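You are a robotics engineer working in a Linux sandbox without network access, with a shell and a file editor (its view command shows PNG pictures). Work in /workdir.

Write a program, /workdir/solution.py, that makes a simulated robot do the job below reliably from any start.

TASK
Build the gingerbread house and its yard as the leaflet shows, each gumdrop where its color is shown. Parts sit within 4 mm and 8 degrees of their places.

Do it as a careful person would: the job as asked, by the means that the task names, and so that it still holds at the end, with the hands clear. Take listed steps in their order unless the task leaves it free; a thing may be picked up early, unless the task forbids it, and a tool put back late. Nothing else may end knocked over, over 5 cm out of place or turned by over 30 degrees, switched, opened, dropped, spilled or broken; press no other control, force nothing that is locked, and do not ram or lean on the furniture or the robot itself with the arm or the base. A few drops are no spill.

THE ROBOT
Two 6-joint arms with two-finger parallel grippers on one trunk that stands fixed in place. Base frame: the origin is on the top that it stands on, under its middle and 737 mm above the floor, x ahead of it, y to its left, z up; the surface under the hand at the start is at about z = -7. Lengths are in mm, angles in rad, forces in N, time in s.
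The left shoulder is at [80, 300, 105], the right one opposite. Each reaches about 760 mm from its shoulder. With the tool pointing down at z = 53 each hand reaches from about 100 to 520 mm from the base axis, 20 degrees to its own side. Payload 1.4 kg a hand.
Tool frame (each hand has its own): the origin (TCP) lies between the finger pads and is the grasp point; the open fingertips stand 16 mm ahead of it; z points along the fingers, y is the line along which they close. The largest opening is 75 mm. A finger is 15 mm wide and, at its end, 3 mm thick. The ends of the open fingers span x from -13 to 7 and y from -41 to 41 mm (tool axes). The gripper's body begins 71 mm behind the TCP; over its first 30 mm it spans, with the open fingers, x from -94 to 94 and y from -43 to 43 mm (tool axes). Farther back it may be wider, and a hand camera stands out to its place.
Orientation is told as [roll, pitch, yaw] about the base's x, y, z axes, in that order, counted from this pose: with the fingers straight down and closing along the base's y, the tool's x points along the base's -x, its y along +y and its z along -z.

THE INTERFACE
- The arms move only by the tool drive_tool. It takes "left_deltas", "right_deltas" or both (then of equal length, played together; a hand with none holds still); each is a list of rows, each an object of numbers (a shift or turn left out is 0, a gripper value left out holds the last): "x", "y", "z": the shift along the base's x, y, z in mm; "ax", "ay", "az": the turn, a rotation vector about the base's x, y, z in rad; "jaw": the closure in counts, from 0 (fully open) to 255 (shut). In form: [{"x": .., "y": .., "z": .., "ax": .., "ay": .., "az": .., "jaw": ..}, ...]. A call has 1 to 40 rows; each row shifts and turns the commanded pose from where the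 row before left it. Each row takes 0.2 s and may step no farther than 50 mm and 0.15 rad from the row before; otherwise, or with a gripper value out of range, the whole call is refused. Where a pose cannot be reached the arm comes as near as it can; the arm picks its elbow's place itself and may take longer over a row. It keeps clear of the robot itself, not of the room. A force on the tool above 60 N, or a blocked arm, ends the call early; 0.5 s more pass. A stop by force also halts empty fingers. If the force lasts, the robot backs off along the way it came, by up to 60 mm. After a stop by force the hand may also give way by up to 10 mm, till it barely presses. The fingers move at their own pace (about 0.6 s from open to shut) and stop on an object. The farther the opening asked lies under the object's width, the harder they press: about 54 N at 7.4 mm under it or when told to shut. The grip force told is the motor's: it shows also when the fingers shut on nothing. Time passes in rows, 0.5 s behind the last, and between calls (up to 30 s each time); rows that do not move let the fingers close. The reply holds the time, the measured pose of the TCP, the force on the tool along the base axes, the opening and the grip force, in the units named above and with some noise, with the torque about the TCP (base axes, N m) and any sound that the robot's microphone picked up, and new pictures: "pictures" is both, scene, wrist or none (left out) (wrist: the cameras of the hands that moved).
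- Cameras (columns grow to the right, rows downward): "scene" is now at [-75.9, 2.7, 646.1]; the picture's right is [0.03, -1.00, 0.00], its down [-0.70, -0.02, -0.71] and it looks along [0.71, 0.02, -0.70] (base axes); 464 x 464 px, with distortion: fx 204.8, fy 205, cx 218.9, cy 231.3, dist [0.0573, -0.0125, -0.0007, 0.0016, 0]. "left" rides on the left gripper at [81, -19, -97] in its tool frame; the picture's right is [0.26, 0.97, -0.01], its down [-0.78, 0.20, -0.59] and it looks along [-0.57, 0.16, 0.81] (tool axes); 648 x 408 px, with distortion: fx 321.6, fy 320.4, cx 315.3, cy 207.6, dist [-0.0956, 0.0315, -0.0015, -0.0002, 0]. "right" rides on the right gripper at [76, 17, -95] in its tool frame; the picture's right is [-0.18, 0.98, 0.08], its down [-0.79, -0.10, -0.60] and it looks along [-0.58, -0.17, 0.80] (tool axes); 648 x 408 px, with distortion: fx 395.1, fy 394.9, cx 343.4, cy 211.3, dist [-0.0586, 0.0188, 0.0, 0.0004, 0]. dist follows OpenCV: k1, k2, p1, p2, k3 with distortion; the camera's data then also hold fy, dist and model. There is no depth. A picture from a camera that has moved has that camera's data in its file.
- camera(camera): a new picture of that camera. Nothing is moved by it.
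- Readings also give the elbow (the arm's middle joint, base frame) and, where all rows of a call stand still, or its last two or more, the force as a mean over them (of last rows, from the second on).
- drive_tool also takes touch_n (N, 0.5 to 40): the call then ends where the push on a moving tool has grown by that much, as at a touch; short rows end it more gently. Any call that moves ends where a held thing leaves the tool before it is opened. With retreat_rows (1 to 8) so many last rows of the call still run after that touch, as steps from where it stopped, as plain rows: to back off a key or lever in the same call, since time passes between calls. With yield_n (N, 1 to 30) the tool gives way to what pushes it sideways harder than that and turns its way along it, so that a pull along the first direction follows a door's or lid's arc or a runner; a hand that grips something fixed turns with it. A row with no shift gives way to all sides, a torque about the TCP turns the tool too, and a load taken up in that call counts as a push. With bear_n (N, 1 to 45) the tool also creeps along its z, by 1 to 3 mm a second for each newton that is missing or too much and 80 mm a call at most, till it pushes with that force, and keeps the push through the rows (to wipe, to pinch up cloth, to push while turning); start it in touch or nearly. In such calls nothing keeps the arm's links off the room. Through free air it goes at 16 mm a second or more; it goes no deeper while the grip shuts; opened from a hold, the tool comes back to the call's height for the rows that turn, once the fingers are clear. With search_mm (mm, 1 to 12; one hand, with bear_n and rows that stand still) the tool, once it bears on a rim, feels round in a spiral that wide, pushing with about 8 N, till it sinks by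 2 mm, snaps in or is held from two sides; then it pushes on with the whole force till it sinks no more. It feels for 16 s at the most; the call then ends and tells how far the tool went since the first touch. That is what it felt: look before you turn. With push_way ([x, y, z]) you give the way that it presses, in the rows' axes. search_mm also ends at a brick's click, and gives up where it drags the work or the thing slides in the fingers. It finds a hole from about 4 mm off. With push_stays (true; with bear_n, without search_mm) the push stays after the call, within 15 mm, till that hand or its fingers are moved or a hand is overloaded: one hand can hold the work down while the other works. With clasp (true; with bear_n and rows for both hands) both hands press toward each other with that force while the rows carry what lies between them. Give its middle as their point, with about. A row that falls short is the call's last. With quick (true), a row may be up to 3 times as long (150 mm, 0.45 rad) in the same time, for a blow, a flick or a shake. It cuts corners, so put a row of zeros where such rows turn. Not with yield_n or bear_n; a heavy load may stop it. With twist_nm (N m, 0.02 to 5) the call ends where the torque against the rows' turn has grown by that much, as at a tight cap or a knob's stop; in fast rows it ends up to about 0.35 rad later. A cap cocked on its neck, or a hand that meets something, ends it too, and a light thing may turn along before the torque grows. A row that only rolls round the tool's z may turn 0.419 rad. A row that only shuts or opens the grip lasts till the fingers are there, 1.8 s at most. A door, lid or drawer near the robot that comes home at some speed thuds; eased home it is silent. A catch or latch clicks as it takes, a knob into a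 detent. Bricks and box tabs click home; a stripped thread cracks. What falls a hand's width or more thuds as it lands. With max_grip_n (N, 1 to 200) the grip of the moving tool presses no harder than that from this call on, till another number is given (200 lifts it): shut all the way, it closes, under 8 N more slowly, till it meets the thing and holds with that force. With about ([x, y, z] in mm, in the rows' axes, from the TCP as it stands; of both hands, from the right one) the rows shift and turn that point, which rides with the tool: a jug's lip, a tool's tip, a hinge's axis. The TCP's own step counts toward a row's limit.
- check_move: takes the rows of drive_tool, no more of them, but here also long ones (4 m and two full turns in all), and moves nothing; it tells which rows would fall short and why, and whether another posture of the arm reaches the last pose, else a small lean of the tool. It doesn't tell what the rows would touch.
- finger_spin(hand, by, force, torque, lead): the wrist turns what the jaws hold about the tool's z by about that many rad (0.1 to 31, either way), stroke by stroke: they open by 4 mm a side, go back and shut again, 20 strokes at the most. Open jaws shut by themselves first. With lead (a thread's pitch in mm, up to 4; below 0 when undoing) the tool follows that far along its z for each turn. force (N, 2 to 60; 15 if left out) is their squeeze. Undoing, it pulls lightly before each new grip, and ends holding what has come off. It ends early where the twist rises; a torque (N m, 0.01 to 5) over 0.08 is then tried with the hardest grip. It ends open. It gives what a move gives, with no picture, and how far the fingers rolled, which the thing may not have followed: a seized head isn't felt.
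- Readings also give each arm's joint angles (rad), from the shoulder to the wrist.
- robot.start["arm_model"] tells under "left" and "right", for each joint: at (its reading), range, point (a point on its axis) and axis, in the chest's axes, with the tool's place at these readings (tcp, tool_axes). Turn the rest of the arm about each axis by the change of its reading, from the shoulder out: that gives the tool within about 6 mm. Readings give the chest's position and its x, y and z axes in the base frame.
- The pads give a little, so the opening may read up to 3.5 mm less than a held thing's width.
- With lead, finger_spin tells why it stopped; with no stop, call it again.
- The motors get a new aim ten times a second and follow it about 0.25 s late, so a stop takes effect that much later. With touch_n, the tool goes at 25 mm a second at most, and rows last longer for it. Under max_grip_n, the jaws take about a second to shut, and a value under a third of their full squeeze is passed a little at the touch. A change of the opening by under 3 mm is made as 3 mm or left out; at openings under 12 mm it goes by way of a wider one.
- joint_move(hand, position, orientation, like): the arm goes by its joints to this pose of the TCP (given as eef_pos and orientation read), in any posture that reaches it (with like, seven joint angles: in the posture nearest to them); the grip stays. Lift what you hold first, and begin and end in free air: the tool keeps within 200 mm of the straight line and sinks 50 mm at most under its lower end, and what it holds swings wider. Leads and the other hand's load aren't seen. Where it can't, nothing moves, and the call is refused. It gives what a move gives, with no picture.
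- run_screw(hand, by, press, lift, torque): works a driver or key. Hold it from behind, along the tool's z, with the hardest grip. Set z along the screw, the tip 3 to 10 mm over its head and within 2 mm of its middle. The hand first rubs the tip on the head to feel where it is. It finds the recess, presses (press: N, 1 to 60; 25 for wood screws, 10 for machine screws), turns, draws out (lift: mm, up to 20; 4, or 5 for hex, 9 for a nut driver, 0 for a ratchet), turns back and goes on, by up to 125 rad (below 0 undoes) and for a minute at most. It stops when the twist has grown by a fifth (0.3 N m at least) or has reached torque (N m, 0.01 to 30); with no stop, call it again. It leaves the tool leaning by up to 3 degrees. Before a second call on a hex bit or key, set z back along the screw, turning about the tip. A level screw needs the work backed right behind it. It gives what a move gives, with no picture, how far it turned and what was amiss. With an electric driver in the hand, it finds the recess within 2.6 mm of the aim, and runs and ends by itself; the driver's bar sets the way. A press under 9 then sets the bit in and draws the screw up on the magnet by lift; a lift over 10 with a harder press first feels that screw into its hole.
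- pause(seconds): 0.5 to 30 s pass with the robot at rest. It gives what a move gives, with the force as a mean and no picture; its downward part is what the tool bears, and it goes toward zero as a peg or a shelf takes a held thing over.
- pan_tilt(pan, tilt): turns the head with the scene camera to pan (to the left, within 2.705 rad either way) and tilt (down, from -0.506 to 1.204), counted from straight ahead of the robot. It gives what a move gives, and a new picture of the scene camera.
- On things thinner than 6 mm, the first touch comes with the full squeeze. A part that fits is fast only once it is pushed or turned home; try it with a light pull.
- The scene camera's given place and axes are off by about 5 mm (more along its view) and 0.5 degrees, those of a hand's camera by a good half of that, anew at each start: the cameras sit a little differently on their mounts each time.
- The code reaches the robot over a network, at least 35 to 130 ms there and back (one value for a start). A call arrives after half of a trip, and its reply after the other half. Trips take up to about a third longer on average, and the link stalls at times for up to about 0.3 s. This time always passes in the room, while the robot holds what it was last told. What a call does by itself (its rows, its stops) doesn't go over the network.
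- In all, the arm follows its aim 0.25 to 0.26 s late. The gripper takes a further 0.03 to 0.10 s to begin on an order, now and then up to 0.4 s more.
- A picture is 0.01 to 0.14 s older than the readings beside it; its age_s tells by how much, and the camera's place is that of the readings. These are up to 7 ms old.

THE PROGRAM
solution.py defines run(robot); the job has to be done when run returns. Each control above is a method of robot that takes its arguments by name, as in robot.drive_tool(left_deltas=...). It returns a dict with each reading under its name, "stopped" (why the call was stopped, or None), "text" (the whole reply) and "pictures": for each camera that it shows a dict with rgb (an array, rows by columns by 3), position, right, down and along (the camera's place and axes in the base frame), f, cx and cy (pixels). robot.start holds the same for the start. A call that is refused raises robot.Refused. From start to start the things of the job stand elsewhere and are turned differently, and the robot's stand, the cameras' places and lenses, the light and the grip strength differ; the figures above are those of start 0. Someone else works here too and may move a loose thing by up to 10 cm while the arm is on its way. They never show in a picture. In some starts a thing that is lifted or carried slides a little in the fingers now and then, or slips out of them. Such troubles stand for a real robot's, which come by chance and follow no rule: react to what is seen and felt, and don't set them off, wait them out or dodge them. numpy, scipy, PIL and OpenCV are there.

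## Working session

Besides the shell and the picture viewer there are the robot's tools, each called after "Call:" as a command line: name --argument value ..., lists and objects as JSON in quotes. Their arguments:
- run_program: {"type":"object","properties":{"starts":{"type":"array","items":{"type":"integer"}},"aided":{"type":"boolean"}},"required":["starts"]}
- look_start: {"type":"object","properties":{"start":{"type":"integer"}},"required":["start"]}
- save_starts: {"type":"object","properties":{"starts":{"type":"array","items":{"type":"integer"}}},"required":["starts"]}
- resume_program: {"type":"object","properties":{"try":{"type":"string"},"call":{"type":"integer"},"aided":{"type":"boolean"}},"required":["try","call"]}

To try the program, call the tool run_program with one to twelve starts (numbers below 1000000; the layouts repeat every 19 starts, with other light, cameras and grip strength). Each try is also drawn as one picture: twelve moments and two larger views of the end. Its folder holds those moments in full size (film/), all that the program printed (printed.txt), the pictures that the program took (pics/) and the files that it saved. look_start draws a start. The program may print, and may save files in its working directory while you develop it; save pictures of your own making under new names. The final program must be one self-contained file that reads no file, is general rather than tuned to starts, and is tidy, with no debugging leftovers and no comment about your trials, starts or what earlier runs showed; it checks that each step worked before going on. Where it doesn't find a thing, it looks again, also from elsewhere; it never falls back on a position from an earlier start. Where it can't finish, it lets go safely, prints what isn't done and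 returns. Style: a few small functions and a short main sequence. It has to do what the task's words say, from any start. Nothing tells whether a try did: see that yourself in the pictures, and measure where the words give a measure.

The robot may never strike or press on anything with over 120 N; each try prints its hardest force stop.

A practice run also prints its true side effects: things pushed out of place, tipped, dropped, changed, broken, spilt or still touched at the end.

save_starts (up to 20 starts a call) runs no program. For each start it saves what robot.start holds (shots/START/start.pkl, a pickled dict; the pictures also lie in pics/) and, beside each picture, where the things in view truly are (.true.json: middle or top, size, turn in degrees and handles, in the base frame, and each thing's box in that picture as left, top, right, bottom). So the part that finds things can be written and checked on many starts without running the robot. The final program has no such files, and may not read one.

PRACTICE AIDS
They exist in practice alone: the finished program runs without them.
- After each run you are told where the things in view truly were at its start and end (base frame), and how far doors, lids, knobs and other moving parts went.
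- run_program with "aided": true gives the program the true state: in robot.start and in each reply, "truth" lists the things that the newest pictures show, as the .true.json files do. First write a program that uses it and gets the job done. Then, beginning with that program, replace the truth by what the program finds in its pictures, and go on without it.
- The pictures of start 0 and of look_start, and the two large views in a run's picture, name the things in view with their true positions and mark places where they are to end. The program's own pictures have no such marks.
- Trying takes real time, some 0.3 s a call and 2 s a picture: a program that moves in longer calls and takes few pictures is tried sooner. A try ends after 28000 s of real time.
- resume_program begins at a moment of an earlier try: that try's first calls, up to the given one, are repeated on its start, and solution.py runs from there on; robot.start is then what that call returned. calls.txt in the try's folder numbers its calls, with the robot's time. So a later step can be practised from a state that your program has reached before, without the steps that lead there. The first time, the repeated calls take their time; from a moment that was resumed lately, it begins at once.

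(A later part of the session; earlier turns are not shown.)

View /workdir/runs/053_start222/film.png

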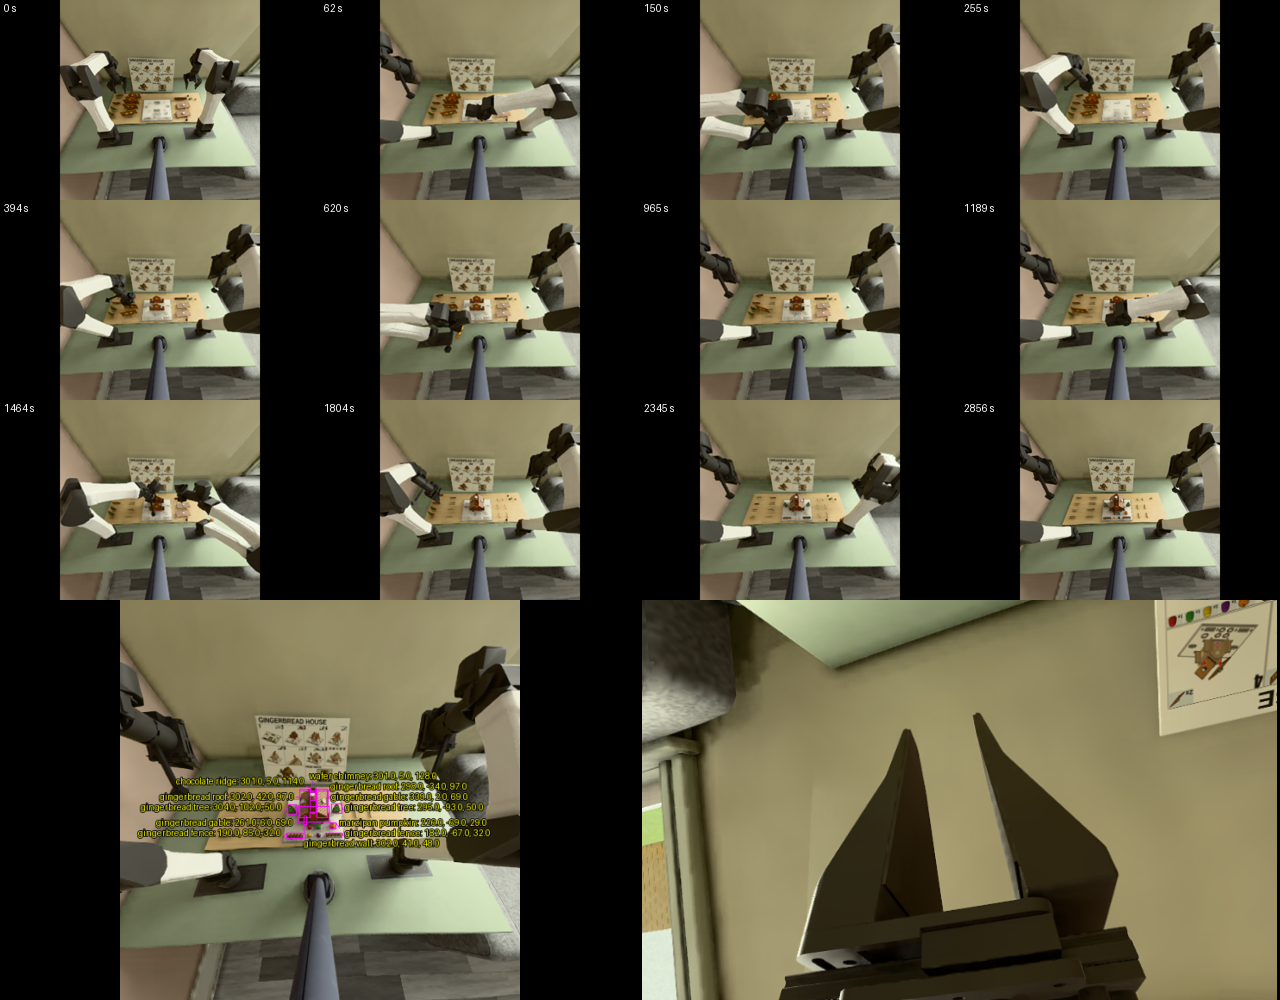

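```bash
cd /workdir && ls && wc -l src/* && cat mk.sh && cat src/50_arm*
```

```text
dev
exp
mk.sh
old
pics
runs
shots
solution.py
src
start0
tmp
    27 src/00_head.py
   140 src/10_geom.py
   222 src/15_shape.py
   102 src/20_view.py
    86 src/30_cake.py
    68 src/35_kit.py
    87 src/40_fit.py
   155 src/45_find.py
   321 src/50_arm.py
   128 src/60_bench.py
   205 src/65_survey.py
   188 src/70_plan.py
    15 src/75_goals.py
   174 src/80_handle.py
    94 src/90_main.py
  2012 total
#!/bin/bash
cd /workdir; cat src/*.py "$@" > solution.py; python3 -c "import ast;ast.parse(open('/workdir/solution.py').read())"; cat src/*.py > dev/sol.py
# ---------------------------------------------------------------- an arm

# Cross-sections of a finger in the tool's frame: z, the two ends in x, and the thickness.
FINGER = np.array([(16, 5, -8, 2.8), (0, 6, -23, 4.8), (-22, 7, -44, 11.5), (-36, 7.5, -62, 16.5),
                   (-48, 8, -92, 21), (-62, 8, -94, 23)])
PALM = grid((4, -94), (-42, 42), (-63, -100))
PARKED = np.array([0.15, -0.3, -0.05, -0.3, 0, 0])
MOST_TRIM = np.repeat((9, 0.06), 3)
JAW_STIFFNESS = 5.0
LOOSENED = "the held thing left the tool"
FELL_SHORT = ("out of reach", "short by")
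ROW_KEYS = ("x", "y", "z", "ax", "ay", "az")


def finger_balls():
    """Balls (x, y, z, radius) that fill a finger whose pad lies at y = 0."""
    balls, z = [], 14.4
    while z > -62:
        rear, front, thickness = (np.interp(-z, -FINGER[:, 0], column) for column in FINGER.T[1:])
        radius = thickness / 2
        count = int((rear - front - thickness) / (radius + 2)) + 2
        balls += [(x, radius, z, radius) for x in np.linspace(rear - radius, front + radius, count)]
        z -= radius + 2.5
    return np.array(balls)


FINGER_BALLS = finger_balls()
GUARDS = [Thing(Block(low, high)) for low, high in GUARDED]
LINK_BALLS = {1: grid([0], [0], np.arange(0, 265, 44), [42]),
              2: np.linspace((20, 0, 60, 44), (245, 0, 60, 44), 6),
              3: np.array([(0, 0, -37, 48), (0, 0, -74, 48), (50, 0, -70, 52)]),
              6: np.r_[grid((-14, -34, -56, -76), (-26, -9, 9, 26), [-80], [21]), grid([-44], [0], (-112, -140), [34])]}


class Arm:
    """One arm: its calibration against the cake board, its readings and its moves."""

    def __init__(self, robot, side, cake_pose):
        self.robot, self.side, self.reply = robot, side, robot.start
        self.parked = PARKED * (1 if side == "left" else (-1, 1, 1, 1, 1, 1))
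        self.shoulder = pose(robot.start["chest position"] + robot.start["arm_model"][side]["point"][0] * (X + Y))
        self.aim = self.tool_reading()
        self.joints = self.meant = self.joints_read(self.aim)
        self.play, self.trimmed = 0.0, np.zeros(6)
        self.given_mount = inv(self.aim) @ View(robot.start["pictures"][side]).reading
        self.given_base = inv(cake_pose @ turned(Y, 0.017))
        self.sightings, self.failed = [], []
        self.held, self.grip, self.width, self.notch = None, np.eye(4), 0.0, 0.0
        self.cast, self.backdrop = np.zeros(3), None
        self.adopt(np.zeros(7), np.zeros(18))

    def adopt(self, shared, own):
        """Take over the errors that both arms share (cake pose, scale) and its own (base, camera, joints)."""
        self.shared, self.own, self.per_mm, self.offsets = shared, own, 1 / (1 + shared[6]), own[12:]
        self.base = pose(shared[:3], shared[3:6]) @ self.given_base @ pose(own[:3], own[3:6]) @ self.shoulder
        self.mount = sized(self.given_mount @ pose(own[6:9], own[9:12]), self.per_mm)

    def tool_reading(self):
        turn = Rotation.from_euler("xyz", self.reply[self.side + "_orientation"]).as_rotvec()
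        return pose(self.reply[self.side + "_eef_pos"], turn) @ FINGERS_DOWN

    def joints_read(self, reading):
        return joint_angles(inv(self.shoulder) @ reading)[0]

    def frames(self, joints):
        """Where the joints and the tool truly are at these readings."""
        return sized(self.base @ link_frames(joints + self.offsets + sag(joints)), self.per_mm)

    def reach(self, tools):
        """About which readings put the tool at these poses, and the margin to the arm's limits there."""
        joints, margin = joint_angles(inv(self.base) @ sized(tools, 1 / self.per_mm))
        joints = joints - self.offsets
        limits = np.minimum(joints - JOINT_RANGE[0], JOINT_RANGE[1] - joints).min(-1)
        return joints, np.minimum(np.minimum(margin + 0.1, limits), joints[..., 2] + 1.1)

    def reluctance(self, joints):
        """A cost for postures that are like those in which something has just gone wrong."""
        return sum(2 * np.exp(-((joints - each) ** 2).sum(-1) / 0.4) for each in self.failed)

    def joints_for(self, tools):
        joints = self.reach(tools)[0]
        return joints - sag(joints)

    def balls(self, joints, opening, as_read=False):
        """Centres and radii of balls that fill the arm."""
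        frames = sized(self.shoulder @ link_frames(joints), self.per_mm) if as_read else self.frames(joints)
        camera = np.linspace((*(self.mount[:3, 3] - 14 * self.mount[:3, 2]) / self.per_mm, 25), (0, 0, -115, 10), 4)
        groups = [(frames[..., link, :, :], balls) for link, balls in (*LINK_BALLS.items(), (6, camera))]
        for side in (1, -1):
            pad = frames[..., 6, :, :] @ pose(np.multiply.outer(side * self.per_mm * opening / 2, Y))
            groups.append((pad, FINGER_BALLS * (1, side, 1, 1)))
        return (np.concatenate([carry(frame, balls[:, :3] * self.per_mm) for frame, balls in groups], -2),
                np.concatenate([balls[:, 3] * self.per_mm for _, balls in groups]))

    def stand(self):
        """The trunk and this arm's foot."""
        frame = sized(self.base @ inv(self.shoulder), self.per_mm)
        return [Thing(Block(*box * self.per_mm), frame) for box in (*TRUNK, *FOOT + self.shoulder[1, 3] * Y)]

    def gap_to_robot(self, joints, opening):
        """How near the arm comes to itself or to the robot's body, as the robot reckons it: by the bare readings."""
        centres, radii = (each / self.per_mm for each in self.balls(joints, opening, as_read=True))
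        hand, upper = slice(16, 38), slice(0, 7)
        gaps = norm(centres[..., hand, None, :] - centres[..., None, upper, :], axis=-1) - radii[hand, None] - radii[upper]
        return np.minimum(gaps.min((-1, -2)), clearance(GUARDS, centres[..., 3:, :], radii[3:], 30))

    def body(self, joints):
        """Balls that fill the arm and what it holds."""
        centres, radii = self.balls(joints, self.opening)
        if self.held:
            load = carry(self.frames(joints)[..., 6, :, :] @ self.grip, self.held.shape.skin[:150, :3])
            return np.concatenate([centres, load], -2), np.pad(radii, (0, load.shape[-2]), constant_values=2)
        return centres, radii

    def as_thing(self, joints, swell=1.0):
        centres, radii = self.balls(joints, self.opening)
        return Thing(Balls(centres, swell * radii))

    def hulls(self):
        """Corners of convex bodies that make up the hand and the forearm as they stand now."""
        frames = self.frames(self.true_joints)
        for side in (1, -1):
            sections = [grid(ends, side * (self.opening / 2 + np.array([0, thick])), [z]) for z, *ends, thick in FINGER]
            yield from (carry(frames[6], np.r_[pair] * self.per_mm) for pair in zip(sections, sections[1:]))
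        yield carry(frames[6], PALM * self.per_mm)
        for link, balls in LINK_BALLS.items():
            yield from (carry(frames[link], ball[:3] + ball[3] * unit(grid(*[(-1, 0, 1)] * 3))) for ball in balls if ball[3] > 30)

    @property
    def true_joints(self):
        return self.joints - self.play * np.eye(6)[0]

    @property
    def tool(self):
        return self.frames(self.true_joints)[6]

    @property
    def opening(self):
        return self.reply[self.side + "_opening"]

    @property
    def grip_force(self):
        return self.reply[self.side + "_grip_force"]

    def note(self, reading):
        joints = self.joints_read(reading)
        self.play = np.clip(self.play + joints[0] - self.joints[0], -SHOULDER_PLAY, SHOULDER_PLAY)
        self.joints = joints
        if self.held:
            self.held.pose = self.tool @ self.grip

    def add_sighting(self, view, information):
        doubt = inv(information / 2 + 1e-6 * np.eye(6)) + np.diag([0.3] * 3 + [0.001] * 3) ** 2
        self.sightings.append((view.joints, view.pose, np.linalg.cholesky(inv(doubt)).T))

    def misfits(self):
        """By how many standard deviations the calibration misses each measured camera pose."""
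        if not self.sightings:
            return np.zeros(0)
        joints, measured, roots = map(np.array, zip(*self.sightings))
        return np.einsum("nij,nj->ni", roots, twist(inv(measured) @ self.frames(joints)[:, 6] @ self.mount)).ravel()

    def picture(self):
        view = View(self.robot.camera(camera=self.side)["pictures"][self.side])
        self.note(view.reading @ inv(self.given_mount))
        view.joints, view.pose = self.true_joints, self.tool @ self.mount
        view.cast, view.backdrop = self.cast, self.backdrop
        return view

    def sees_held(self):
        """Whether the held part, which may be gripped too lightly to be felt, is still seen between the fingers."""
        view = self.picture()
        for corners in self.hulls():
            view.cover(corners)
        found = Search(self.held.shape, [view], []).judge(self.held.pose, SETTLED)
        return found.fit.quality > 0.22 and norm(found.middle - self.held.middle) < 3

    def drive(self, rows):
        """One call of drive_tool; gives the reason if the arm was stopped or fell short."""
        try:
            self.reply = self.robot.drive_tool(**{self.side + "_deltas": rows})
        except self.robot.Refused:
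            return "refused"
        self.note(self.tool_reading())
        return self.reply["stopped"] or next((words for words in FELL_SHORT if words in self.reply["text"]), "")

    def send(self, rows):
        """Play any number of rows while watching the load; gives the reason if they were cut short."""
        for first in range(0, len(rows), 40):
            before = self.opening
            stop = self.drive(rows[first:first + 40])
            if stop:
                self.aim, self.trimmed = self.tool_reading(), np.zeros(6)
            shut = LOOSENED in stop and self.grip_force > 30 and self.opening < before - 0.3
            if self.held and (shut or self.grip_force < 0.4 and not self.sees_held()):
                part, self.held = self.held, None
                raise Trouble(f"the {part.shape.name} slipped out of the fingers")
            if stop:
                return stop
        return ""

    def rows_for(self, path):
        """Rows that take the joints through a path, leading each by as much as its friction holds it back."""
        lead, leads = np.zeros(6), []
        for change in np.diff(np.r_[[self.true_joints], path], axis=0):
            lead = (lead + 3 * change).clip(-FRICTION_LAG, FRICTION_LAG)
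            leads.append(lead)
        aims = np.r_[[self.aim], self.shoulder @ link_frames(path + leads)[:, 6]]
        return [dict(zip(ROW_KEYS, map(float, step))) for step in step_between(aims[:-1], aims[1:])], aims[-1]

    def follow(self, path):
        """Go through a path, and on from where a light grip has ended the call; False if the arm was stopped."""
        self.meant = path[-1]
        for _ in range(8):
            rows, self.aim = self.rows_for(path)
            stop = self.send(rows + [{}])
            if LOOSENED not in stop:
                break
            path = path[norm(path - self.joints, axis=1).argmin():]
        return not stop

    def trim(self, share):
        """Make up in later moves for a share of what the arm now lies off the place that was meant."""
        meant, reached = self.shoulder @ link_frames(np.array([self.meant, self.true_joints]))[:, 6]
        trimmed = (self.trimmed + share * step_between(meant, reached)).clip(-MOST_TRIM, MOST_TRIM)
        self.aim, self.trimmed = stepped(self.aim, trimmed - self.trimmed), trimmed

    def swing_through(self, stops, pace=1.0):
        """Go through these readings along straight lines in joint space, easing in and out of each."""
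        path = [self.joints]
        for stop in stops:
            tools = link_frames(np.linspace(path[-1], stop, 13))[:, 6]
            steps = step_between(tools[:-1], tools[1:]) * 12
            rows = int(max(norm(steps[:, :3], axis=1).max() / 29, norm(steps[:, 3:], axis=1).max() / 0.09) / pace) + 2
            path.extend(path[-1] + np.outer(0.5 - 0.5 * np.cos(np.pi * np.arange(1, rows + 1) / rows), stop - path[-1]))
        return self.follow(np.array(path[1:]))

    def slide_to(self, tool, stride=8.0):
        """Take the tool to a pose along a straight line."""
        start = self.tool
        step = step_between(start, tool)
        rows = int(max(norm(step[:3]) / stride, norm(step[3:]) / 0.06)) + 1
        return self.follow(self.joints_for(stepped(start, np.linspace(0, step, rows + 1)[1:])))

    def settle(self, tool, tolerance=0.7):
        """Slide to a pose, and make up for the joints' softness till the readings agree with it."""
        for _ in range(5):
            stopped = not self.slide_to(tool)
            miss = norm(step_between(self.tool, tool) * (1, 1, 0.8, 30, 30, 30))
            if stopped or miss > 8:
                raise Trouble(f"the {self.side} hand doesn't get to its place")
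            self.trim(0.3 if miss < 1.5 else 0.6)
            if miss < tolerance or self.reply[self.side + "_wrist_force"][2] > 3:
                break

    def relieve(self):
        """Rise till the fingertips bear on nothing; else they would stick there and then snap shut."""
        for _ in range(6):
            self.send([{}] * 4)
            if self.reply[self.side + "_mean force"][2] < 1.2:
                break
            self.trimmed[2] -= 1.5
            self.send([{"z": 1.5}])

    def set_jaws(self, opening):
        """The jaws go by whole millimetres from where they stand; the notch is one of the openings that they can reach."""
        self.notch = self.opening if self.grip_force > 2 else self.notch + max(self.grip_force - 0.15, 0) / JAW_STIFFNESS
        self.send([{"jaw": float(np.clip(255 * (1 - opening / 75), 0, 255))}])

    def gauge_jaws(self, opening):
        """Set the jaws in free air, and find their notch finer than it reads, by how they round half a millimetre."""
        self.set_jaws(opening + 11)
        self.notch = self.opening
        for doubt in (0.11, 0.055):
            self.set_jaws(self.notch - 3.5)
            made = round(self.notch - self.opening)
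            self.notch += doubt * np.sign(made - 3.5) - made
        self.set_jaws(opening)

    def squeeze(self, width, force):
        """Shut the fingers a little farther each time, till they press a part of this width with about this force.

        Jaws that are left half a millimetre short of what is asked would go on to a hard grip, so each step is asked
        as wide as it can be. A soft part is first nudged into the middle."""
        wide, nudges = self.opening, 3 * (force < 3)
        aim = width / self.per_mm - 0.7 - force / 7 + nudges
        for _ in range(5 + nudges):
            aim = self.notch + round(aim - self.notch)
            self.set_jaws(aim + 0.36)
            if self.grip_force >= min(force - 0.7, 9):
                return 1.5 < self.opening * self.per_mm < width + 2.5
            self.set_jaws(wide)
            aim -= 0.8
        return False


SHARED_SIGMA = np.r_[[15] * 3, 0.01, 0.01, 0.05, 0.04]
OWN_SIGMA = np.r_[10, 6, 4, [0.005] * 3, [3] * 3, [0.005] * 3, 0.015, 0.01, 0.015, [0.04] * 3]


def calibrate(arms):
    """Fit the cake's pose, the kit's scale and both arms' errors to the camera poses measured so far."""
    def adopt(errors):
        for arm, own in zip(arms, errors[7:].reshape(2, -1)):
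            arm.adopt(errors[:7], own)

    def misfit(errors):
        adopt(errors)
        return np.concatenate([arm.misfits() for arm in arms])

    errors, sigma = np.r_[arms[0].shared, arms[0].own, arms[1].own], np.r_[SHARED_SIGMA, OWN_SIGMA, OWN_SIGMA]
    for _ in range(2):
        now = misfit(errors)
        slopes = np.transpose([misfit(errors + step) - now for step in np.diag(sigma * 1e-3)]) / (sigma * 1e-3)
        wanted, weights = slopes @ errors - now, np.ones(len(now))
        for _ in range(6):
            errors = solve(slopes, wanted, weights, sigma)[0]
            weights = (1 / (1 + ((slopes @ errors - wanted).reshape(-1, 6) ** 2).mean(1) / 3)).repeat(6)
    adopt(errors)
```

```bash
cd /workdir && cat src/80_handle* src/90_main*
```

```text
# ---------------------------------------------------------------- taking and putting

def take(bench, part, leg):
    """Grip a part as the leg tells, and lift it."""
    arm = leg.arm
    bench.park(bench.other(arm))
    arm.gauge_jaws(leg.opening)
    bench.travel(arm, arm.joints_for(backed_off(arm, part.pose @ leg.hold)))
    arm.settle(backed_off(arm, part.pose @ leg.hold) @ pose(4 * Z), 1.5)
    view = bench.picture(arm)
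    view.slack = 0.5
    found = Search(part.shape, [view], bench.others(part)).judge(part.pose, (1.5, 1.5, 0.4, 0.003, 0.003, 0.02))
    if found.merit < 0.22 or norm(found.middle - part.middle) > 5:
        raise Trouble(f"the {part.shape.name} isn't where it was")
    part.pose = found.pose
    try:
        for short, tolerance in ((18, 3), (10, 3), (3, 1.5), (0, 0.7)):
            arm.settle(part.pose @ leg.hold @ pose(-short * Z), tolerance)
        arm.relieve()
        if not arm.squeeze(leg.width, HOLDS[part.shape].force):
            raise Trouble(f"the fingers missed the {part.shape.name}")
        arm.held, arm.grip, arm.width = part, leg.grip, leg.width
        arm.settle(sized(leg.lifts[0], 0.5) @ part.pose @ leg.hold, 8)
    except Trouble:
        let_go(arm, leg.opening)
        raise
    arm.slide_to(leg.lifts[0] @ found.pose @ leg.hold, 6)


def let_go(arm, opening):
    arm.held = None
    arm.set_jaws(opening)
    arm.slide_to(backed_off(arm, arm.tool), 6)


def close_search(bench, part, watchers):
    """A search for a part in new pictures. The chimney's place is reckoned from the ridge, wherever that lies."""
    views = [located(bench, bench.picture(arm)) for arm in watchers]
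    for view, ridge in itertools.product(views, bench.parts):
        if part.shape is CHIMNEY and ridge.shape is RIDGE and norm(ridge.middle - part.middle) < 60:
            seen = fit_edges(RIDGE, ridge.pose, [view], bench.others(ridge), (4, 4, 2.5, 0.01, 0.01, 0.01), ridge.pose)
            if seen.fit.quality > 0.35:
                view.pose, view.slack = pose(RIDGE_AT - seen.pose[:3, 3]) @ view.pose, 0.5
    return Search(part.shape, views, bench.others(part))


def refit_grip(search, tool, frame, flat):
    """The best fit for a held part, which may have slid or turned between the pads."""
    def unpinched(frames):
        return barred(search.shape.distance(carry(inv(frames) @ tool, PADS[:, :3])).min(-1) > 1)

    def demerit(fit):
        change = norm(twist(inv(pads) @ fit.pose @ inv(frame) @ pads) * np.repeat((0.005, 0.6), 3))
        return unpinched(fit.pose) + change - fit.fit.quality - 0.3 * max(fit.match, 0)

    def fits(starts):
        return [search.judge(start, (3, 1.5, 3, askew, 0.04, askew), pads) for start in starts]

    def slipped(shift, count):
        turns = RANDOM.normal(0, 0.25 * Y, (count, 3)) * RANDOM.integers(2, size=(count, 1))
        return pads @ pose(RANDOM.normal(0, (shift, 0, shift), (count, 3)), turns) @ inv(pads) @ frame

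    pads, askew = tool @ pose(9 * Z), 0.002 if flat else 0.03
    frames = np.r_[pads @ pose(np.outer((0, 4, 8), -tool[2, :3] * (1, 0, 1))) @ inv(pads) @ frame, slipped(6, 1500)]
    rated = frames[np.argsort(unpinched(frames) - search.rate(frames, 300)[0])[:4]]
    best = min(fits([*frames[:3], *rated]), key=demerit)
    rivals = fits(slipped(2, 50)) if best.fit.quality < 0.42 else []
    return min([best, *rivals], key=lambda fit: demerit(fit) - 0.04 * (fit is best))


def measure_grip(bench, arm, watchers):
    """Correct the pose of the held part, which gives a little in the grip, if the cameras can make it out."""
    give = inv(arm.grip) @ np.diag([1, np.clip(arm.opening * arm.per_mm / arm.width, 0.92, 1), 1, 1]) @ arm.grip
    found = refit_grip(close_search(bench, arm.held, watchers), arm.tool, arm.held.pose @ give, arm.width < 8)
    if found.likely or found.fit.quality > 0.28:
        arm.held.pose = found.pose @ inv(give)
        arm.grip = inv(arm.tool) @ arm.held.pose


def post_watcher(bench, arm, end):
    """Bring the other hand's camera to where it sees the part go to its end; gives the arms that can see it."""
    watcher, part = bench.other(arm), Thing(arm.held.shape, pose(15 * Z) @ end)
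    tool = end @ inv(arm.grip)
    postures = np.r_[[arm.joints], arm.joints_for(np.array([tool, backed_off(arm, tool)]))]
    own_way = unit(part.middle - (tool @ arm.mount)[:3, 3])
    dislike = (hiddenness(part, bench.others(arm.held) + [arm.as_thing(joints) for joints in postures[:2]])
               + 2 * (WAYS @ own_way) ** 2 + 2 * abs(WAYS[:, 2] + 0.65))
    for swell in (1.4, 1.9):
        with suppress(Trouble):
            with bench.avoiding([arm.as_thing(joints, swell) for joints in postures]):
                joints = bench.viewpoint(watcher, part.middle, 170 + 1.3 * norm(part.shape.high - part.shape.middle), dislike)
            bench.travel(watcher, joints)
            if "other arm" not in arm.robot.check_move(**{arm.side + "_deltas": arm.rows_for(postures)[0]})["text"]:
                return [arm, watcher]
    bench.park(watcher)
    return [arm]


def lower(arm, end):
    """Lower the held part to its end, and wiggle a firmly held one where it catches; True if it got there."""
    def height():
        return arm.held.pose[2, 3] - end[2, 3]

    seat, aside = end @ inv(arm.grip), ground(end[:3, 3]) < 0
    wiggles = [1.0, 2.0] if HOLDS[arm.held.shape].force > 5 else []
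    for _ in range(40):
        aim = max(height() - 4, -1.5)
        arm.slide_to(pose(aim * Z) @ seat, 3)
        if height() < 0.3 or aim + 1.5 < height() < 2.8 or aside and aim + 2.8 < height() < 7:
            return True
        if height() < aim + 1.5:
            arm.trim(0.2)
        elif height() > aim + 2.8:
            if not wiggles:
                break
            angles = np.linspace(0, 2 * np.pi, 9)
            arm.follow(arm.joints_for(pose(table(wiggles.pop(0) * np.c_[np.cos(angles), np.sin(angles)], aim)) @ seat))
    return False


def least_rise(arm, tool, opening, things, most):
    """The least lift of the tool that lets the fingers move clear of the things, between the grip and an opening."""
    lifts = pose(np.linspace(0 * Z, most * Z, 7))
    joints = arm.joints_for(lifts @ tool)[:, None].repeat(4, 1)
    return lifts[clearance(things, *arm.balls(joints, np.linspace(arm.width - 1, opening, 4)), 3.5).min(1).argmax()]


def release(bench, arm, opening, watchers):
    """Let go of the held part; True if it is then seen. If it has clung to a finger, it is held again."""
    part = arm.held
    let_go(arm, opening)
    found = close_search(bench, part, watchers).judge(part.pose, SETTLED)
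    part.pose = found.pose
    if found.fit.quality < 0.4:
        arm.slide_to(least_rise(arm, pose(-3 * Z) @ arm.tool, opening, [part], 24) @ arm.tool)
        if arm.squeeze(arm.width, HOLDS[part.shape].force):
            arm.held = part
    return found.likely


def put(bench, arm, end, lift, opening):
    """Set the held part down at a pose, under the eyes of both cameras; True if it is then seen there."""
    part, misses = arm.held, 0
    bench.park(bench.other(arm))
    bench.travel(arm, arm.joints_for(lift @ end @ inv(arm.grip)))
    watchers = post_watcher(bench, arm, end)
    for _ in range(12):
        aim = pose(min(misses, 1) * turned(Z, 2.4 * misses)[:3, 0]) @ end
        hover = pose((HOLDS[part.shape].entry + 3) * Z) @ aim
        measure_grip(bench, arm, watchers)
        aligned = norm(step_between(part.pose, hover)[:3]) < 1.5
        arm.settle(hover @ inv(arm.grip))
        if aligned:
            if lower(arm, least_rise(arm, aim @ inv(arm.grip), opening, bench.cake, 3) @ aim):
                seen = release(bench, arm, opening, watchers)
                if not arm.held:
                    return seen
            arm.settle(hover @ inv(arm.grip))
            misses += 1
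    raise Trouble(f"the {part.shape.name} doesn't go into its place")


def set_aside(bench, arm):
    """Set the held part down on a free spot, just as it is held."""
    part = arm.held
    bench.park(bench.other(arm))
    for stage in stages(bench, part) @ grounded(part.shape, part.pose):
        joints, margins = arm.reach(pose(np.outer((4, 30), Z)) @ stage @ inv(arm.grip))
        if margins.min() > 0.1 and bench.gaps(arm, joints).min() > 0:
            bench.travel(arm, joints[1])
            lower(arm, stage)
            return let_go(arm, arm.opening + 10)


# ---------------------------------------------------------------- the job

BEARS = {GABLE: (WALL, ROOF, RIDGE), WALL: (ROOF,), RIDGE: (CHIMNEY,)}


def sits(part, goal):
    """Whether a part is well at its goal, in one of its symmetric turns."""
    off = inv(goal) @ part.pose
    cosines = [off[2, 2]] + [abs(off[0, 0])] * (len(HOLDS[part.shape].symmetries) == 2)
    return norm(carry(off, part.shape.middle) - part.shape.middle) < 3.3 and min(cosines) > np.cos(np.radians(7))


def spare_part(bench, place, plan):
    """The nearest of the loose parts that fit a place."""
    spare = [part for part in bench.parts if part.shape is place.kind and all(part is not each.part for each in plan)]
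    return min(spare, key=lambda each: norm(each.middle - place.goal[:3, 3]), default=None)


def advance(bench, place, part):
    """Take a part one leg toward its place; True once it is seen to sit there."""
    follow_cake(bench, -1 if part and part.middle[1] < 0 else 1)
    if part is None:
        find_parts(bench, NEAR_BOARD, 6)
    elif place.tries % 5 == 0 or not inspect(bench, part):
        look_again(bench, part)
    elif sits(part, place.goal):
        return True
    else:
        leg = plan_move(bench, part, place.goal)
        take(bench, part, leg)
        return put(bench, leg.arm, leg.end, leg.lifts[1], leg.opening) and sits(part, place.goal)
    return False


def clear_hands(bench):
    """Set down what a hand still holds, and take both hands away."""
    for arm in sorted(bench.arms * 3, key=lambda each: not each.held):
        with suppress(Trouble):
            if arm.held:
                set_aside(bench, arm)
            bench.park(arm)


def review(bench, plan):
    """Look the work over; a part that doesn't sit any more is loose again, unless it bears another one."""
    views, filled = [], [place for place in plan if place.part]
    with suppress(Trouble):
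        follow_cake(bench, 1)
    for point in grid([-60], (70, -70), [20]).repeat(2, 0) + np.outer((0, 90, 0, 90), X):
        with suppress(Trouble):
            views.append(located(bench, overview(bench, point, views)))
    for place in filled:
        found = views and Search(place.kind, views, bench.others(place.part)).judge(place.part.pose, SETTLED)
        if not (found and found.likely and sits(found, place.goal)):
            with suppress(Trouble):
                place.done = inspect(bench, place.part) and sits(place.part, place.goal)
        if not place.done and not any(each.kind in BEARS.get(place.kind, ()) for each in filled):
            place.part = None


def build(bench, plan):
    """Fill the places in their order, and look the work over after each mishap and at the end."""
    while place := next((each for each in plan if not each.part), None):
        place.tries += 1
        if place.tries > 16 or any(arm.held for arm in bench.arms):
            raise Trouble(f"the {place.kind.name} doesn't get to its place")
        part = spare_part(bench, place, plan)
        try:
            place.done = advance(bench, place, part)
        except Trouble as trouble:
            print(f"Trying again: {trouble}.")
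            for arm in bench.arms:
                arm.failed.append(arm.meant)
            clear_hands(bench)
            review(bench, plan)
        if place.done:
            place.part = part
            for arm in bench.arms:
                arm.failed.clear()
            if all(each.part for each in plan):
                review(bench, plan)


def run(robot):
    bench, plan = Bench(robot), places(GUMDROPS)
    try:
        survey(bench)
        plan = places(read_leaflet(bench))
        build(bench, plan)
    except (Trouble, robot.Refused) as trouble:
        print(f"Stopped: {trouble}.")
    clear_hands(bench)
    missing = [place.kind.name for place in plan if not place.done]
    print("Not in place: " + ", ".join(missing) + "." if missing else "The house and its yard are built.")
```

```bash
cd /workdir && cat src/60_bench* && cat exp/dbg.py && cat tmp/lg.sh && ls runs | tail -8 && ls runs/053_start222
```

```text
# ---------------------------------------------------------------- moving about and looking

def viewpoints(count=12000):
    """Ways to look at a point: the hand's turn, the point's direction from the camera, a factor on the distance."""
    pitch, side, roll, farther = RANDOM.uniform((-1.5, -1.1, -2, -0.3), (0.4, 1.1, 2, 0.5), (count, 4)).T
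    spots = RANDOM.choice(unit(grid((-0.38, 0.38), [-0.16], [1])), count)
    return turned(Y, pitch) @ turned(X, side) @ turned(Z, roll) @ FINGERS_DOWN, spots, np.exp(farther)


HAND_TURNS, SPOTS, FARTHER = viewpoints()
WAYS = (turned(Z, 2.4 * np.arange(150)) @ turned(Y, np.arccos(np.linspace(-1, 0, 150))))[:, :3, 2]

LOW_DETOURS = sorted(grid((0, -50, -100, -160), [0], (0, 20, 45, 75, 110, 150)), key=lambda shift: shift[2] - shift[0] / 5)


def stopovers(arm, start, goal):
    """Stops between two readings: none, then those that take a load low round the work, then ever higher ones."""
    ends = np.array([start, goal])
    yield ends[:0]
    for shift, shares in itertools.product(LOW_DETOURS[1:] if arm.held else (), ((0, 1), (0.2, 0.7), (0.5, 0.85))):
        tools = pose(shift) @ arm.frames(start + np.outer(shares, goal - start))[:, 6]
        if arm.reach(tools)[1].min() > 0.04:
            yield arm.joints_for(tools)
    for shares, scatter in ((grid(*[(0, 0.15, 0.35, 0.65, 1)] * 2)[1:], 0), (RANDOM.uniform(0, 1, (150, 2)), 0.15)):
        for share in sorted(shares, key=sum):
            stops = ends + share[:, None] * ((0, -0.2, -0.25, -0.3, 0, 0) - ends) * (0, 1, 1, 1, 0.5, 0)
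            yield RANDOM.normal(stops, scatter).clip(*JOINT_RANGE + [[0.02], [-0.02]])[share > 0]


class Bench:
    """The two arms and all that is known to stand round them."""

    def __init__(self, robot):
        cake_pose = find_cake(View(robot.start["pictures"]["scene"]))
        self.arms = [Arm(robot, side, cake_pose) for side in ("left", "right")]
        self.parts, self.avoided = [], []
        beads = [Thing(Balls(each[:, :3] + (each[0, 4] - each[0, 3]) * Z, each[:, 3])) for each in BEADS]
        self.fixtures = [Thing(Block(low, high)) for low, high in FIXTURES + RACKS + ROOM_WALLS]
        self.fixtures += [Thing(Block((-3, -240, -20), (150, 250, 330)), LEAFLET)] + beads
        self.cake = [self.fixtures[2]] + beads

    def rebase(self, shift):
        """Reckon everything from the cake board's new place, after it has slid with what stands on it."""
        for arm in self.arms:
            arm.base = sized(inv(shift), 1 / arm.per_mm) @ arm.base
        for thing in self.fixtures + [part for part in self.parts if ground(part.middle) < 0]:
            if thing not in self.cake:
                thing.pose = inv(shift) @ thing.pose

    def other(self, arm):
        return self.arms[arm is self.arms[0]]

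    def others(self, part):
        return [each for each in self.parts if each is not part]

    def scenery(self, part):
        """All that stands still while a part is moved."""
        return self.fixtures + self.avoided + self.others(part)

    @contextmanager
    def avoiding(self, things):
        """Keep clear of these things too, for a while."""
        self.avoided = things
        try:
            yield
        finally:
            self.avoided = []

    def gaps(self, arm, joints):
        """How near the arm comes to anything, itself included, at each of these readings."""
        (centres, radii), other = arm.body(joints), self.other(arm)
        things = self.scenery(arm.held) + [other.as_thing(other.joints, 1.3)]
        return np.minimum(clearance(things, centres[..., 3:, :], radii[3:]), arm.gap_to_robot(joints, arm.opening))

    def route(self, arm, start, goal):
        """The stops of a short way between two readings that keeps clear of everything."""
        for stops in stopovers(arm, start, goal):
            way = np.r_[[start], stops, [goal]]
            path = np.vstack([np.linspace(a, b, int(abs(b - a).max() / 0.03) + 3) for a, b in zip(way, way[1:])])
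            gaps, spots = self.gaps(arm, path), arm.frames(path)[:, 6, :3, 3]
            needed = (gaps[[0, -1]] - 2 + 0.1 * cdist(spots, spots[[0, -1]])).min(1).clip(max=20 if arm.held else 16)
            if (gaps >= needed).all():
                return way[1:]
        if start is arm.parked or goal is arm.parked:
            raise Trouble(f"the {arm.side} arm has no free way")
        return np.r_[self.route(arm, start, arm.parked), self.route(arm, arm.parked, goal)]

    def travel(self, arm, goal):
        arm.meant = goal
        for _ in range(2):
            if arm.swing_through(self.route(arm, arm.joints, goal), 0.6 if arm.held else 1):
                return arm.trim(0.3)
        raise Trouble(f"the {arm.side} arm was stopped on its way")

    def picture(self, arm):
        view = arm.picture()
        for corners in itertools.chain(*(each.hulls() for each in self.arms)):
            view.cover(corners)
        return view

    def viewpoint(self, arm, point, distance, dislike):
        """The readings from which to look at a point; dislike is a cost for each of the ways."""
        turns = turned(Z, np.arctan2(*(point - arm.base[:3, 3] * arm.per_mm)[1::-1])) @ HAND_TURNS
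        cameras = turns @ arm.mount
        ways = np.einsum("nij,nj->ni", cameras[:, :3, :3], SPOTS)
        joints, margin = arm.reach(pose(point - ways * distance * FARTHER[:, None] - cameras[:, :3, 3]) @ turns)
        costs = (dislike[(ways @ WAYS.T).argmax(1)] + abs(np.log(FARTHER))
                 + 0.03 * abs(joints - arm.joints).sum(1) + arm.reluctance(joints) + barred(margin < 0.06))
        best = cheapest(costs, lambda chosen: barred(self.gaps(arm, joints[chosen]) < 20))[0]
        if best is None:
            raise Trouble(f"the {arm.side} arm has no place to look from")
        return joints[best]

    def look(self, arm, point, distance, dislike):
        self.travel(arm, self.viewpoint(arm, point, distance, dislike))
        return self.picture(arm)

    def park(self, arm):
        if abs(arm.joints - arm.parked).max() > 0.1:
            self.travel(arm, arm.parked)

    def nearest_arm(self, point):
        """The arm that stands nearest to a point, with the other one out of its way."""
        arm = min(self.arms, key=lambda each: norm(each.base[:3, 3] * each.per_mm - point))
        self.park(self.other(arm))
        return arm




import pickle as _pk, time as _time, builtins as _bi, traceback as _tb
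_LOG=open('log.txt','w')
def print(*a):
    _bi.print(_t(),*a,file=_LOG,flush=True)
    if a[0].startswith(('Trying','Stopped','Not in','The house')) and a not in _SEEN: _bi.print(_t(),*a); _SEEN.append(a)
_SEEN=[]
class Rec:
    def __init__(s, robot): s._r=robot; s.start=s.last=robot.start; s.Refused=robot.Refused; s.n=0; s.tr=[]
    def __getattr__(s,name):
        def f(**kw):
            s.last=r=getattr(s._r,name)(**kw); s.n+=1
            s.tr.append((name,TAG[0],{k:v for k,v in kw.items() if 'deltas' not in k},{k:v for k,v in r.items() if k not in('pictures','truth')}))
            for l in r['text'].split('\n'):
                if 'sound' in l.lower() or 'thud' in l: print('  SOUND',l[:150])
            return r
        return f
np.set_printoptions(precision=1,suppress=True,linewidth=170)
SHOTS=[]; TAG=['cake']; BENCH=None; ROBOT=None
def _t(): return f"[{ROBOT.n}]"
def fmt(s): return '('+' '.join(f'{x:.1f}' for x in s[:3])+' | '+' '.join(f'{x:.1f}' for x in np.degrees(s[3:]))+')'
def _tilt(f): return np.degrees(np.arccos(np.clip(f[2,2],-1,1)))
def _wrap(name,tag=None,after=None):
    f=globals()[name]
    def g(*a,**k):
        old=TAG[0]
        if tag: TAG[0]=tag(*a) if callable(tag) else tag
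        try: r=f(*a,**k)
        finally: TAG[0]=old
        if after: after(r,*a)
        return r
    globals()[name]=g
def _meth(cls,name,after):
    f=getattr(cls,name)
    def g(*a,**k):
        r=f(*a,**k); after(r,*a); return r
    setattr(cls,name,g)
_wrap('find_parts','survey',lambda r,b,*a:print('FOUND',len(b.parts),'pictures',len(SHOTS),b.parts[-1].shape.name,b.parts[-1].middle))
_wrap('read_leaflet','leaflet',lambda r,b:print('leaflet',r))
_wrap('inspect',lambda b,p,*a:'inspect '+p.shape.name)
_wrap('refind',None,lambda r,p,*a:print('INSPECT',p.shape.name,r.middle,'moved %.1f tilt %.0f q%.2f m%.2f'%(norm(r.middle-p.middle),_tilt(r.pose),r.fit.quality,r.match)))
_wrap('follow_cake','follow'); _wrap('cake_shift',None,lambda r,v,*a:print('cake',v.arm.side[0],'q%.2f'%r[0],fmt(r[1]),'trim',*[fmt(a.trimmed) for a in BENCH.arms])); _meth(Bench,'rebase',lambda r,b,s:print('REBASE',fmt(twist(s))))
_wrap('review','check'); _wrap('take',lambda b,p,*a:'take '+p.shape.name); _wrap('put',lambda b,a,*r:'put '+a.held.shape.name)
_wrap('plan_move',None,lambda l,b,p,g:print('  PLAN',l.arm.side,'cost %.1f'%l.cost,'to',l.end[:3,3],'hold',l.hold[:3,3],'tilts %.0f %.0f'%(180-_tilt(p.pose@l.hold),180-_tilt(l.end@l.hold))))
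def _sits(r,p,g):
    o=inv(g)@p.pose; d=p.middle-carry(g,p.shape.middle)[0]
    if norm(d)<30: print('  SITS',p.shape.name,r,d,'tilt %.1f yaw %.1f'%(_tilt(o),np.degrees(np.arctan(o[1,0]/o[0,0]))))
_wrap('sits',None,_sits)
def _b(r,s,*a):
    global BENCH
    BENCH=s
_meth(Bench,'__init__',_b)
def _p(v,arm):
    r=ROBOT.last; o=BENCH.other(arm)
    SHOTS.append(dict(tag=TAG[0],call=ROBOT.n,side=arm.side,picture=r['pictures'][arm.side],pose=v.pose,opening=arm.opening,truth=r.get('truth'),joints=v.joints,ojoints=o.true_joints,oopen=o.opening,parts=[(p.shape.name,p.pose) for p in BENCH.parts]))
    v.index=len(SHOTS)-1; v.arm=arm
_meth(Arm,'picture',_p)
_meth(Arm,'send',lambda ok,arm,*a: ok and print('  STOP',arm.side,arm.reply['stopped'],[l[:230] for l in arm.reply['text'].split('\n') if not l.startswith(('left_','right_','chest','head','time','truth')) and 'joints allow' not in l]))
_sq=Arm.squeeze
def _s(arm,w,f):
    n=ROBOT.n; r=_sq(arm,w,f); print('   grip',r,'w%.1f'%(w/arm.per_mm),*['%.1f/%.1f'%(t[3][arm.side+'_opening'],t[3][arm.side+'_grip_force']) for t in ROBOT.tr[n::2]]); return r
Arm.squeeze=_s
FITS=[]; QUIET=[0]
def _show(t,s,frame,word):
    print('  ',word,len(s.views),fmt(step_between(frame,t.pose)),f'q{t.fit.quality:.2f} m{t.match:.2f}')
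    for v in s.views: SHOTS[v.index].update(pose=v.pose,found=(t.shape.name,t.pose))
def _j(t,s,frame,*a):
    if QUIET[0]: FITS.append((t,s))
    elif TAG[0].startswith(('take','put','check')): _show(t,s,frame,'judge')
_meth(Search,'judge',_j)
_mg=refit_grip
def refit_grip(s,tool,frame,*a):
    QUIET[0]=1; r=_mg(s,tool,frame,*a); QUIET[0]=0; FITS.clear(); _show(r,s,frame,'held'); return r
_lower=lower
def lower(arm,end,*a):
    f=arm.follow; out=[]
    def g(p,**k):
        r=f(p,**k); out.append(('W' if len(p)>=8 else '')+'%.1f,%.1f,%.1f'%tuple(step_between(end,arm.held.pose)[:3])+'/%.0f'%arm.reply[arm.side+'_wrist_force'][2]); return r
    arm.follow=g
    try: return _lower(arm,end,*a)
    finally: del arm.follow; print('   lower',*out)
_run=run
def run(robot):
    global ROBOT
    ROBOT=Rec(robot)
    try: globals().get('main',_run)(ROBOT)
    except Exception: print('CRASH',_tb.format_exc()); _bi.print('CRASH')
    finally:
        print('END pictures',len(SHOTS),'cpu',round(_time.process_time()),'time',ROBOT.tr[-1][3].get('time'))
        _pk.dump((SHOTS,robot.start,[(a.shared,a.own,a.sightings) for a in BENCH.arms],[(a.cast,a.backdrop) for a in BENCH.arms],[(p.shape.name,p.pose) for p in BENCH.parts],ROBOT.tr),open('shots.pkl','wb'))
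#!/bin/bash
# run from to
awk -v a=$2 -v b=$3 '{n=substr($1,2,length($1)-2)+0; if(n>=a&&n<=b) print}' /workdir/runs/$1/log.txt | grep -v "cake [lr]\|judge [34]\|SITS.*True\|held thing left" | cut -c1-${4:-200}
052_start214
052_start215
053_start212
053_start216
053_start217
053_start218
053_start220
053_start222
calls.txt
film.png
log.txt
printed.txt
solution.py
```

```bash
cd /workdir && sed -n 185,215p runs/053_start222/calls.txt | cut -c1-260; bash tmp/lg.sh 053_start222 170 330 220 | head -70
```

```text
185 382.7 s drive_tool
186 388.5 s drive_tool
187 389.4 s drive_tool
188 389.5 s camera
189 390.9 s drive_tool
190 392.1 s drive_tool
191 393.1 s drive_tool
192 394.0 s drive_tool
193 395.0 s drive_tool
194 396.4 s drive_tool
195 398.0 s drive_tool
196 399.2 s drive_tool
197 400.6 s drive_tool
198 400.7 s camera
199 401.7 s drive_tool
200 401.7 s camera
201 411.3 s drive_tool
202 411.3 s camera
203 415.8 s drive_tool
204 419.2 s drive_tool
205 419.2 s camera
206 423.5 s drive_tool
207 423.6 s camera
208 426.4 s drive_tool
209 426.5 s camera
210 431.6 s drive_tool
211 436.0 s drive_tool
212 436.0 s camera
213 442.0 s drive_tool
214 442.1 s camera
215 447.8 s drive_tool
[170]    lower 0.2,-0.6,8.7/-1 0.1,-0.1,6.8/0 0.4,0.6,3.4/-0 0.6,-0.1,1.7/-1
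[174]    judge 2 (0.0 0.7 -1.1 | 0.3 -0.4 0.2) q0.61 m0.61
[181] INSPECT wall [ 21.4 228.2  23.8] moved 1.5 tilt 0 q0.63 m0.65
[181]   PLAN left cost 1.0 to [ 28.8 -38.9   0. ] hold [-0.  -4.5 59.7] tilts 20 20
[188]    judge 1 (-0.5 -0.3 -0.0 | 0.0 -0.1 0.5) q0.69 m0.53
[195]    grip True w5.8 5.1/9.0
[198]    judge 1 (-0.7 0.1 -0.0 | 0.1 -1.3 0.7) q0.53 m0.40
[200]    judge 1 (-1.2 0.3 -0.1 | 0.1 0.5 0.1) q0.51 m0.41
[202]    judge 1 (-0.1 -1.1 -0.1 | -0.8 -0.0 -0.6) q0.20 m-0.04
[202] Trying again: the wall slipped out of the fingers.
[220] INSPECT wall [-11.3  -4.9  37.4] moved 87.5 tilt 0 q0.43 m-0.01
[223] INSPECT wall [-11.8   3.8  35.8] moved 92.5 tilt 0 q0.41 m-0.01
[225] INSPECT wall [69.9 -4.9 31. ] moved 98.6 tilt 0 q0.38 m-0.02
[233] FOUND 17 pictures 73 wall [ 23.3 284.7  34.7]
[241] INSPECT wall [-43.4 227.8  22.7] moved 0.9 tilt 0 q0.68 m0.65
[241]   PLAN left cost 2.1 to [ 28.8 -38.9   0. ] hold [ 0.   4.5 59.7] tilts 20 20
[252]    judge 1 (1.0 0.2 -0.0 | 0.0 -0.0 0.3) q0.66 m0.48
[274]    grip True w5.8 5.1/11.6
[281]    held 2 (-1.9 -0.8 -4.3 | 0.0 0.1 0.0) q0.64 m0.32
[288]    held 2 (1.4 0.7 -0.0 | 0.0 0.1 0.0) q0.65 m0.31
[295]    held 2 (-0.4 -0.1 0.0 | 0.0 -0.1 0.0) q0.64 m0.18
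[302]    held 2 (0.2 0.3 -0.5 | 0.0 0.0 0.0) q0.66 m0.22
[304] Trying again: the left hand doesn't get to its place.
[311]    lower -0.0,-0.9,39.2/0 W0.5,0.0,39.7/-1 0.2,1.1,42.7/-0 W2.2,1.1,42.9/0 0.4,0.7,44.5/-0
```

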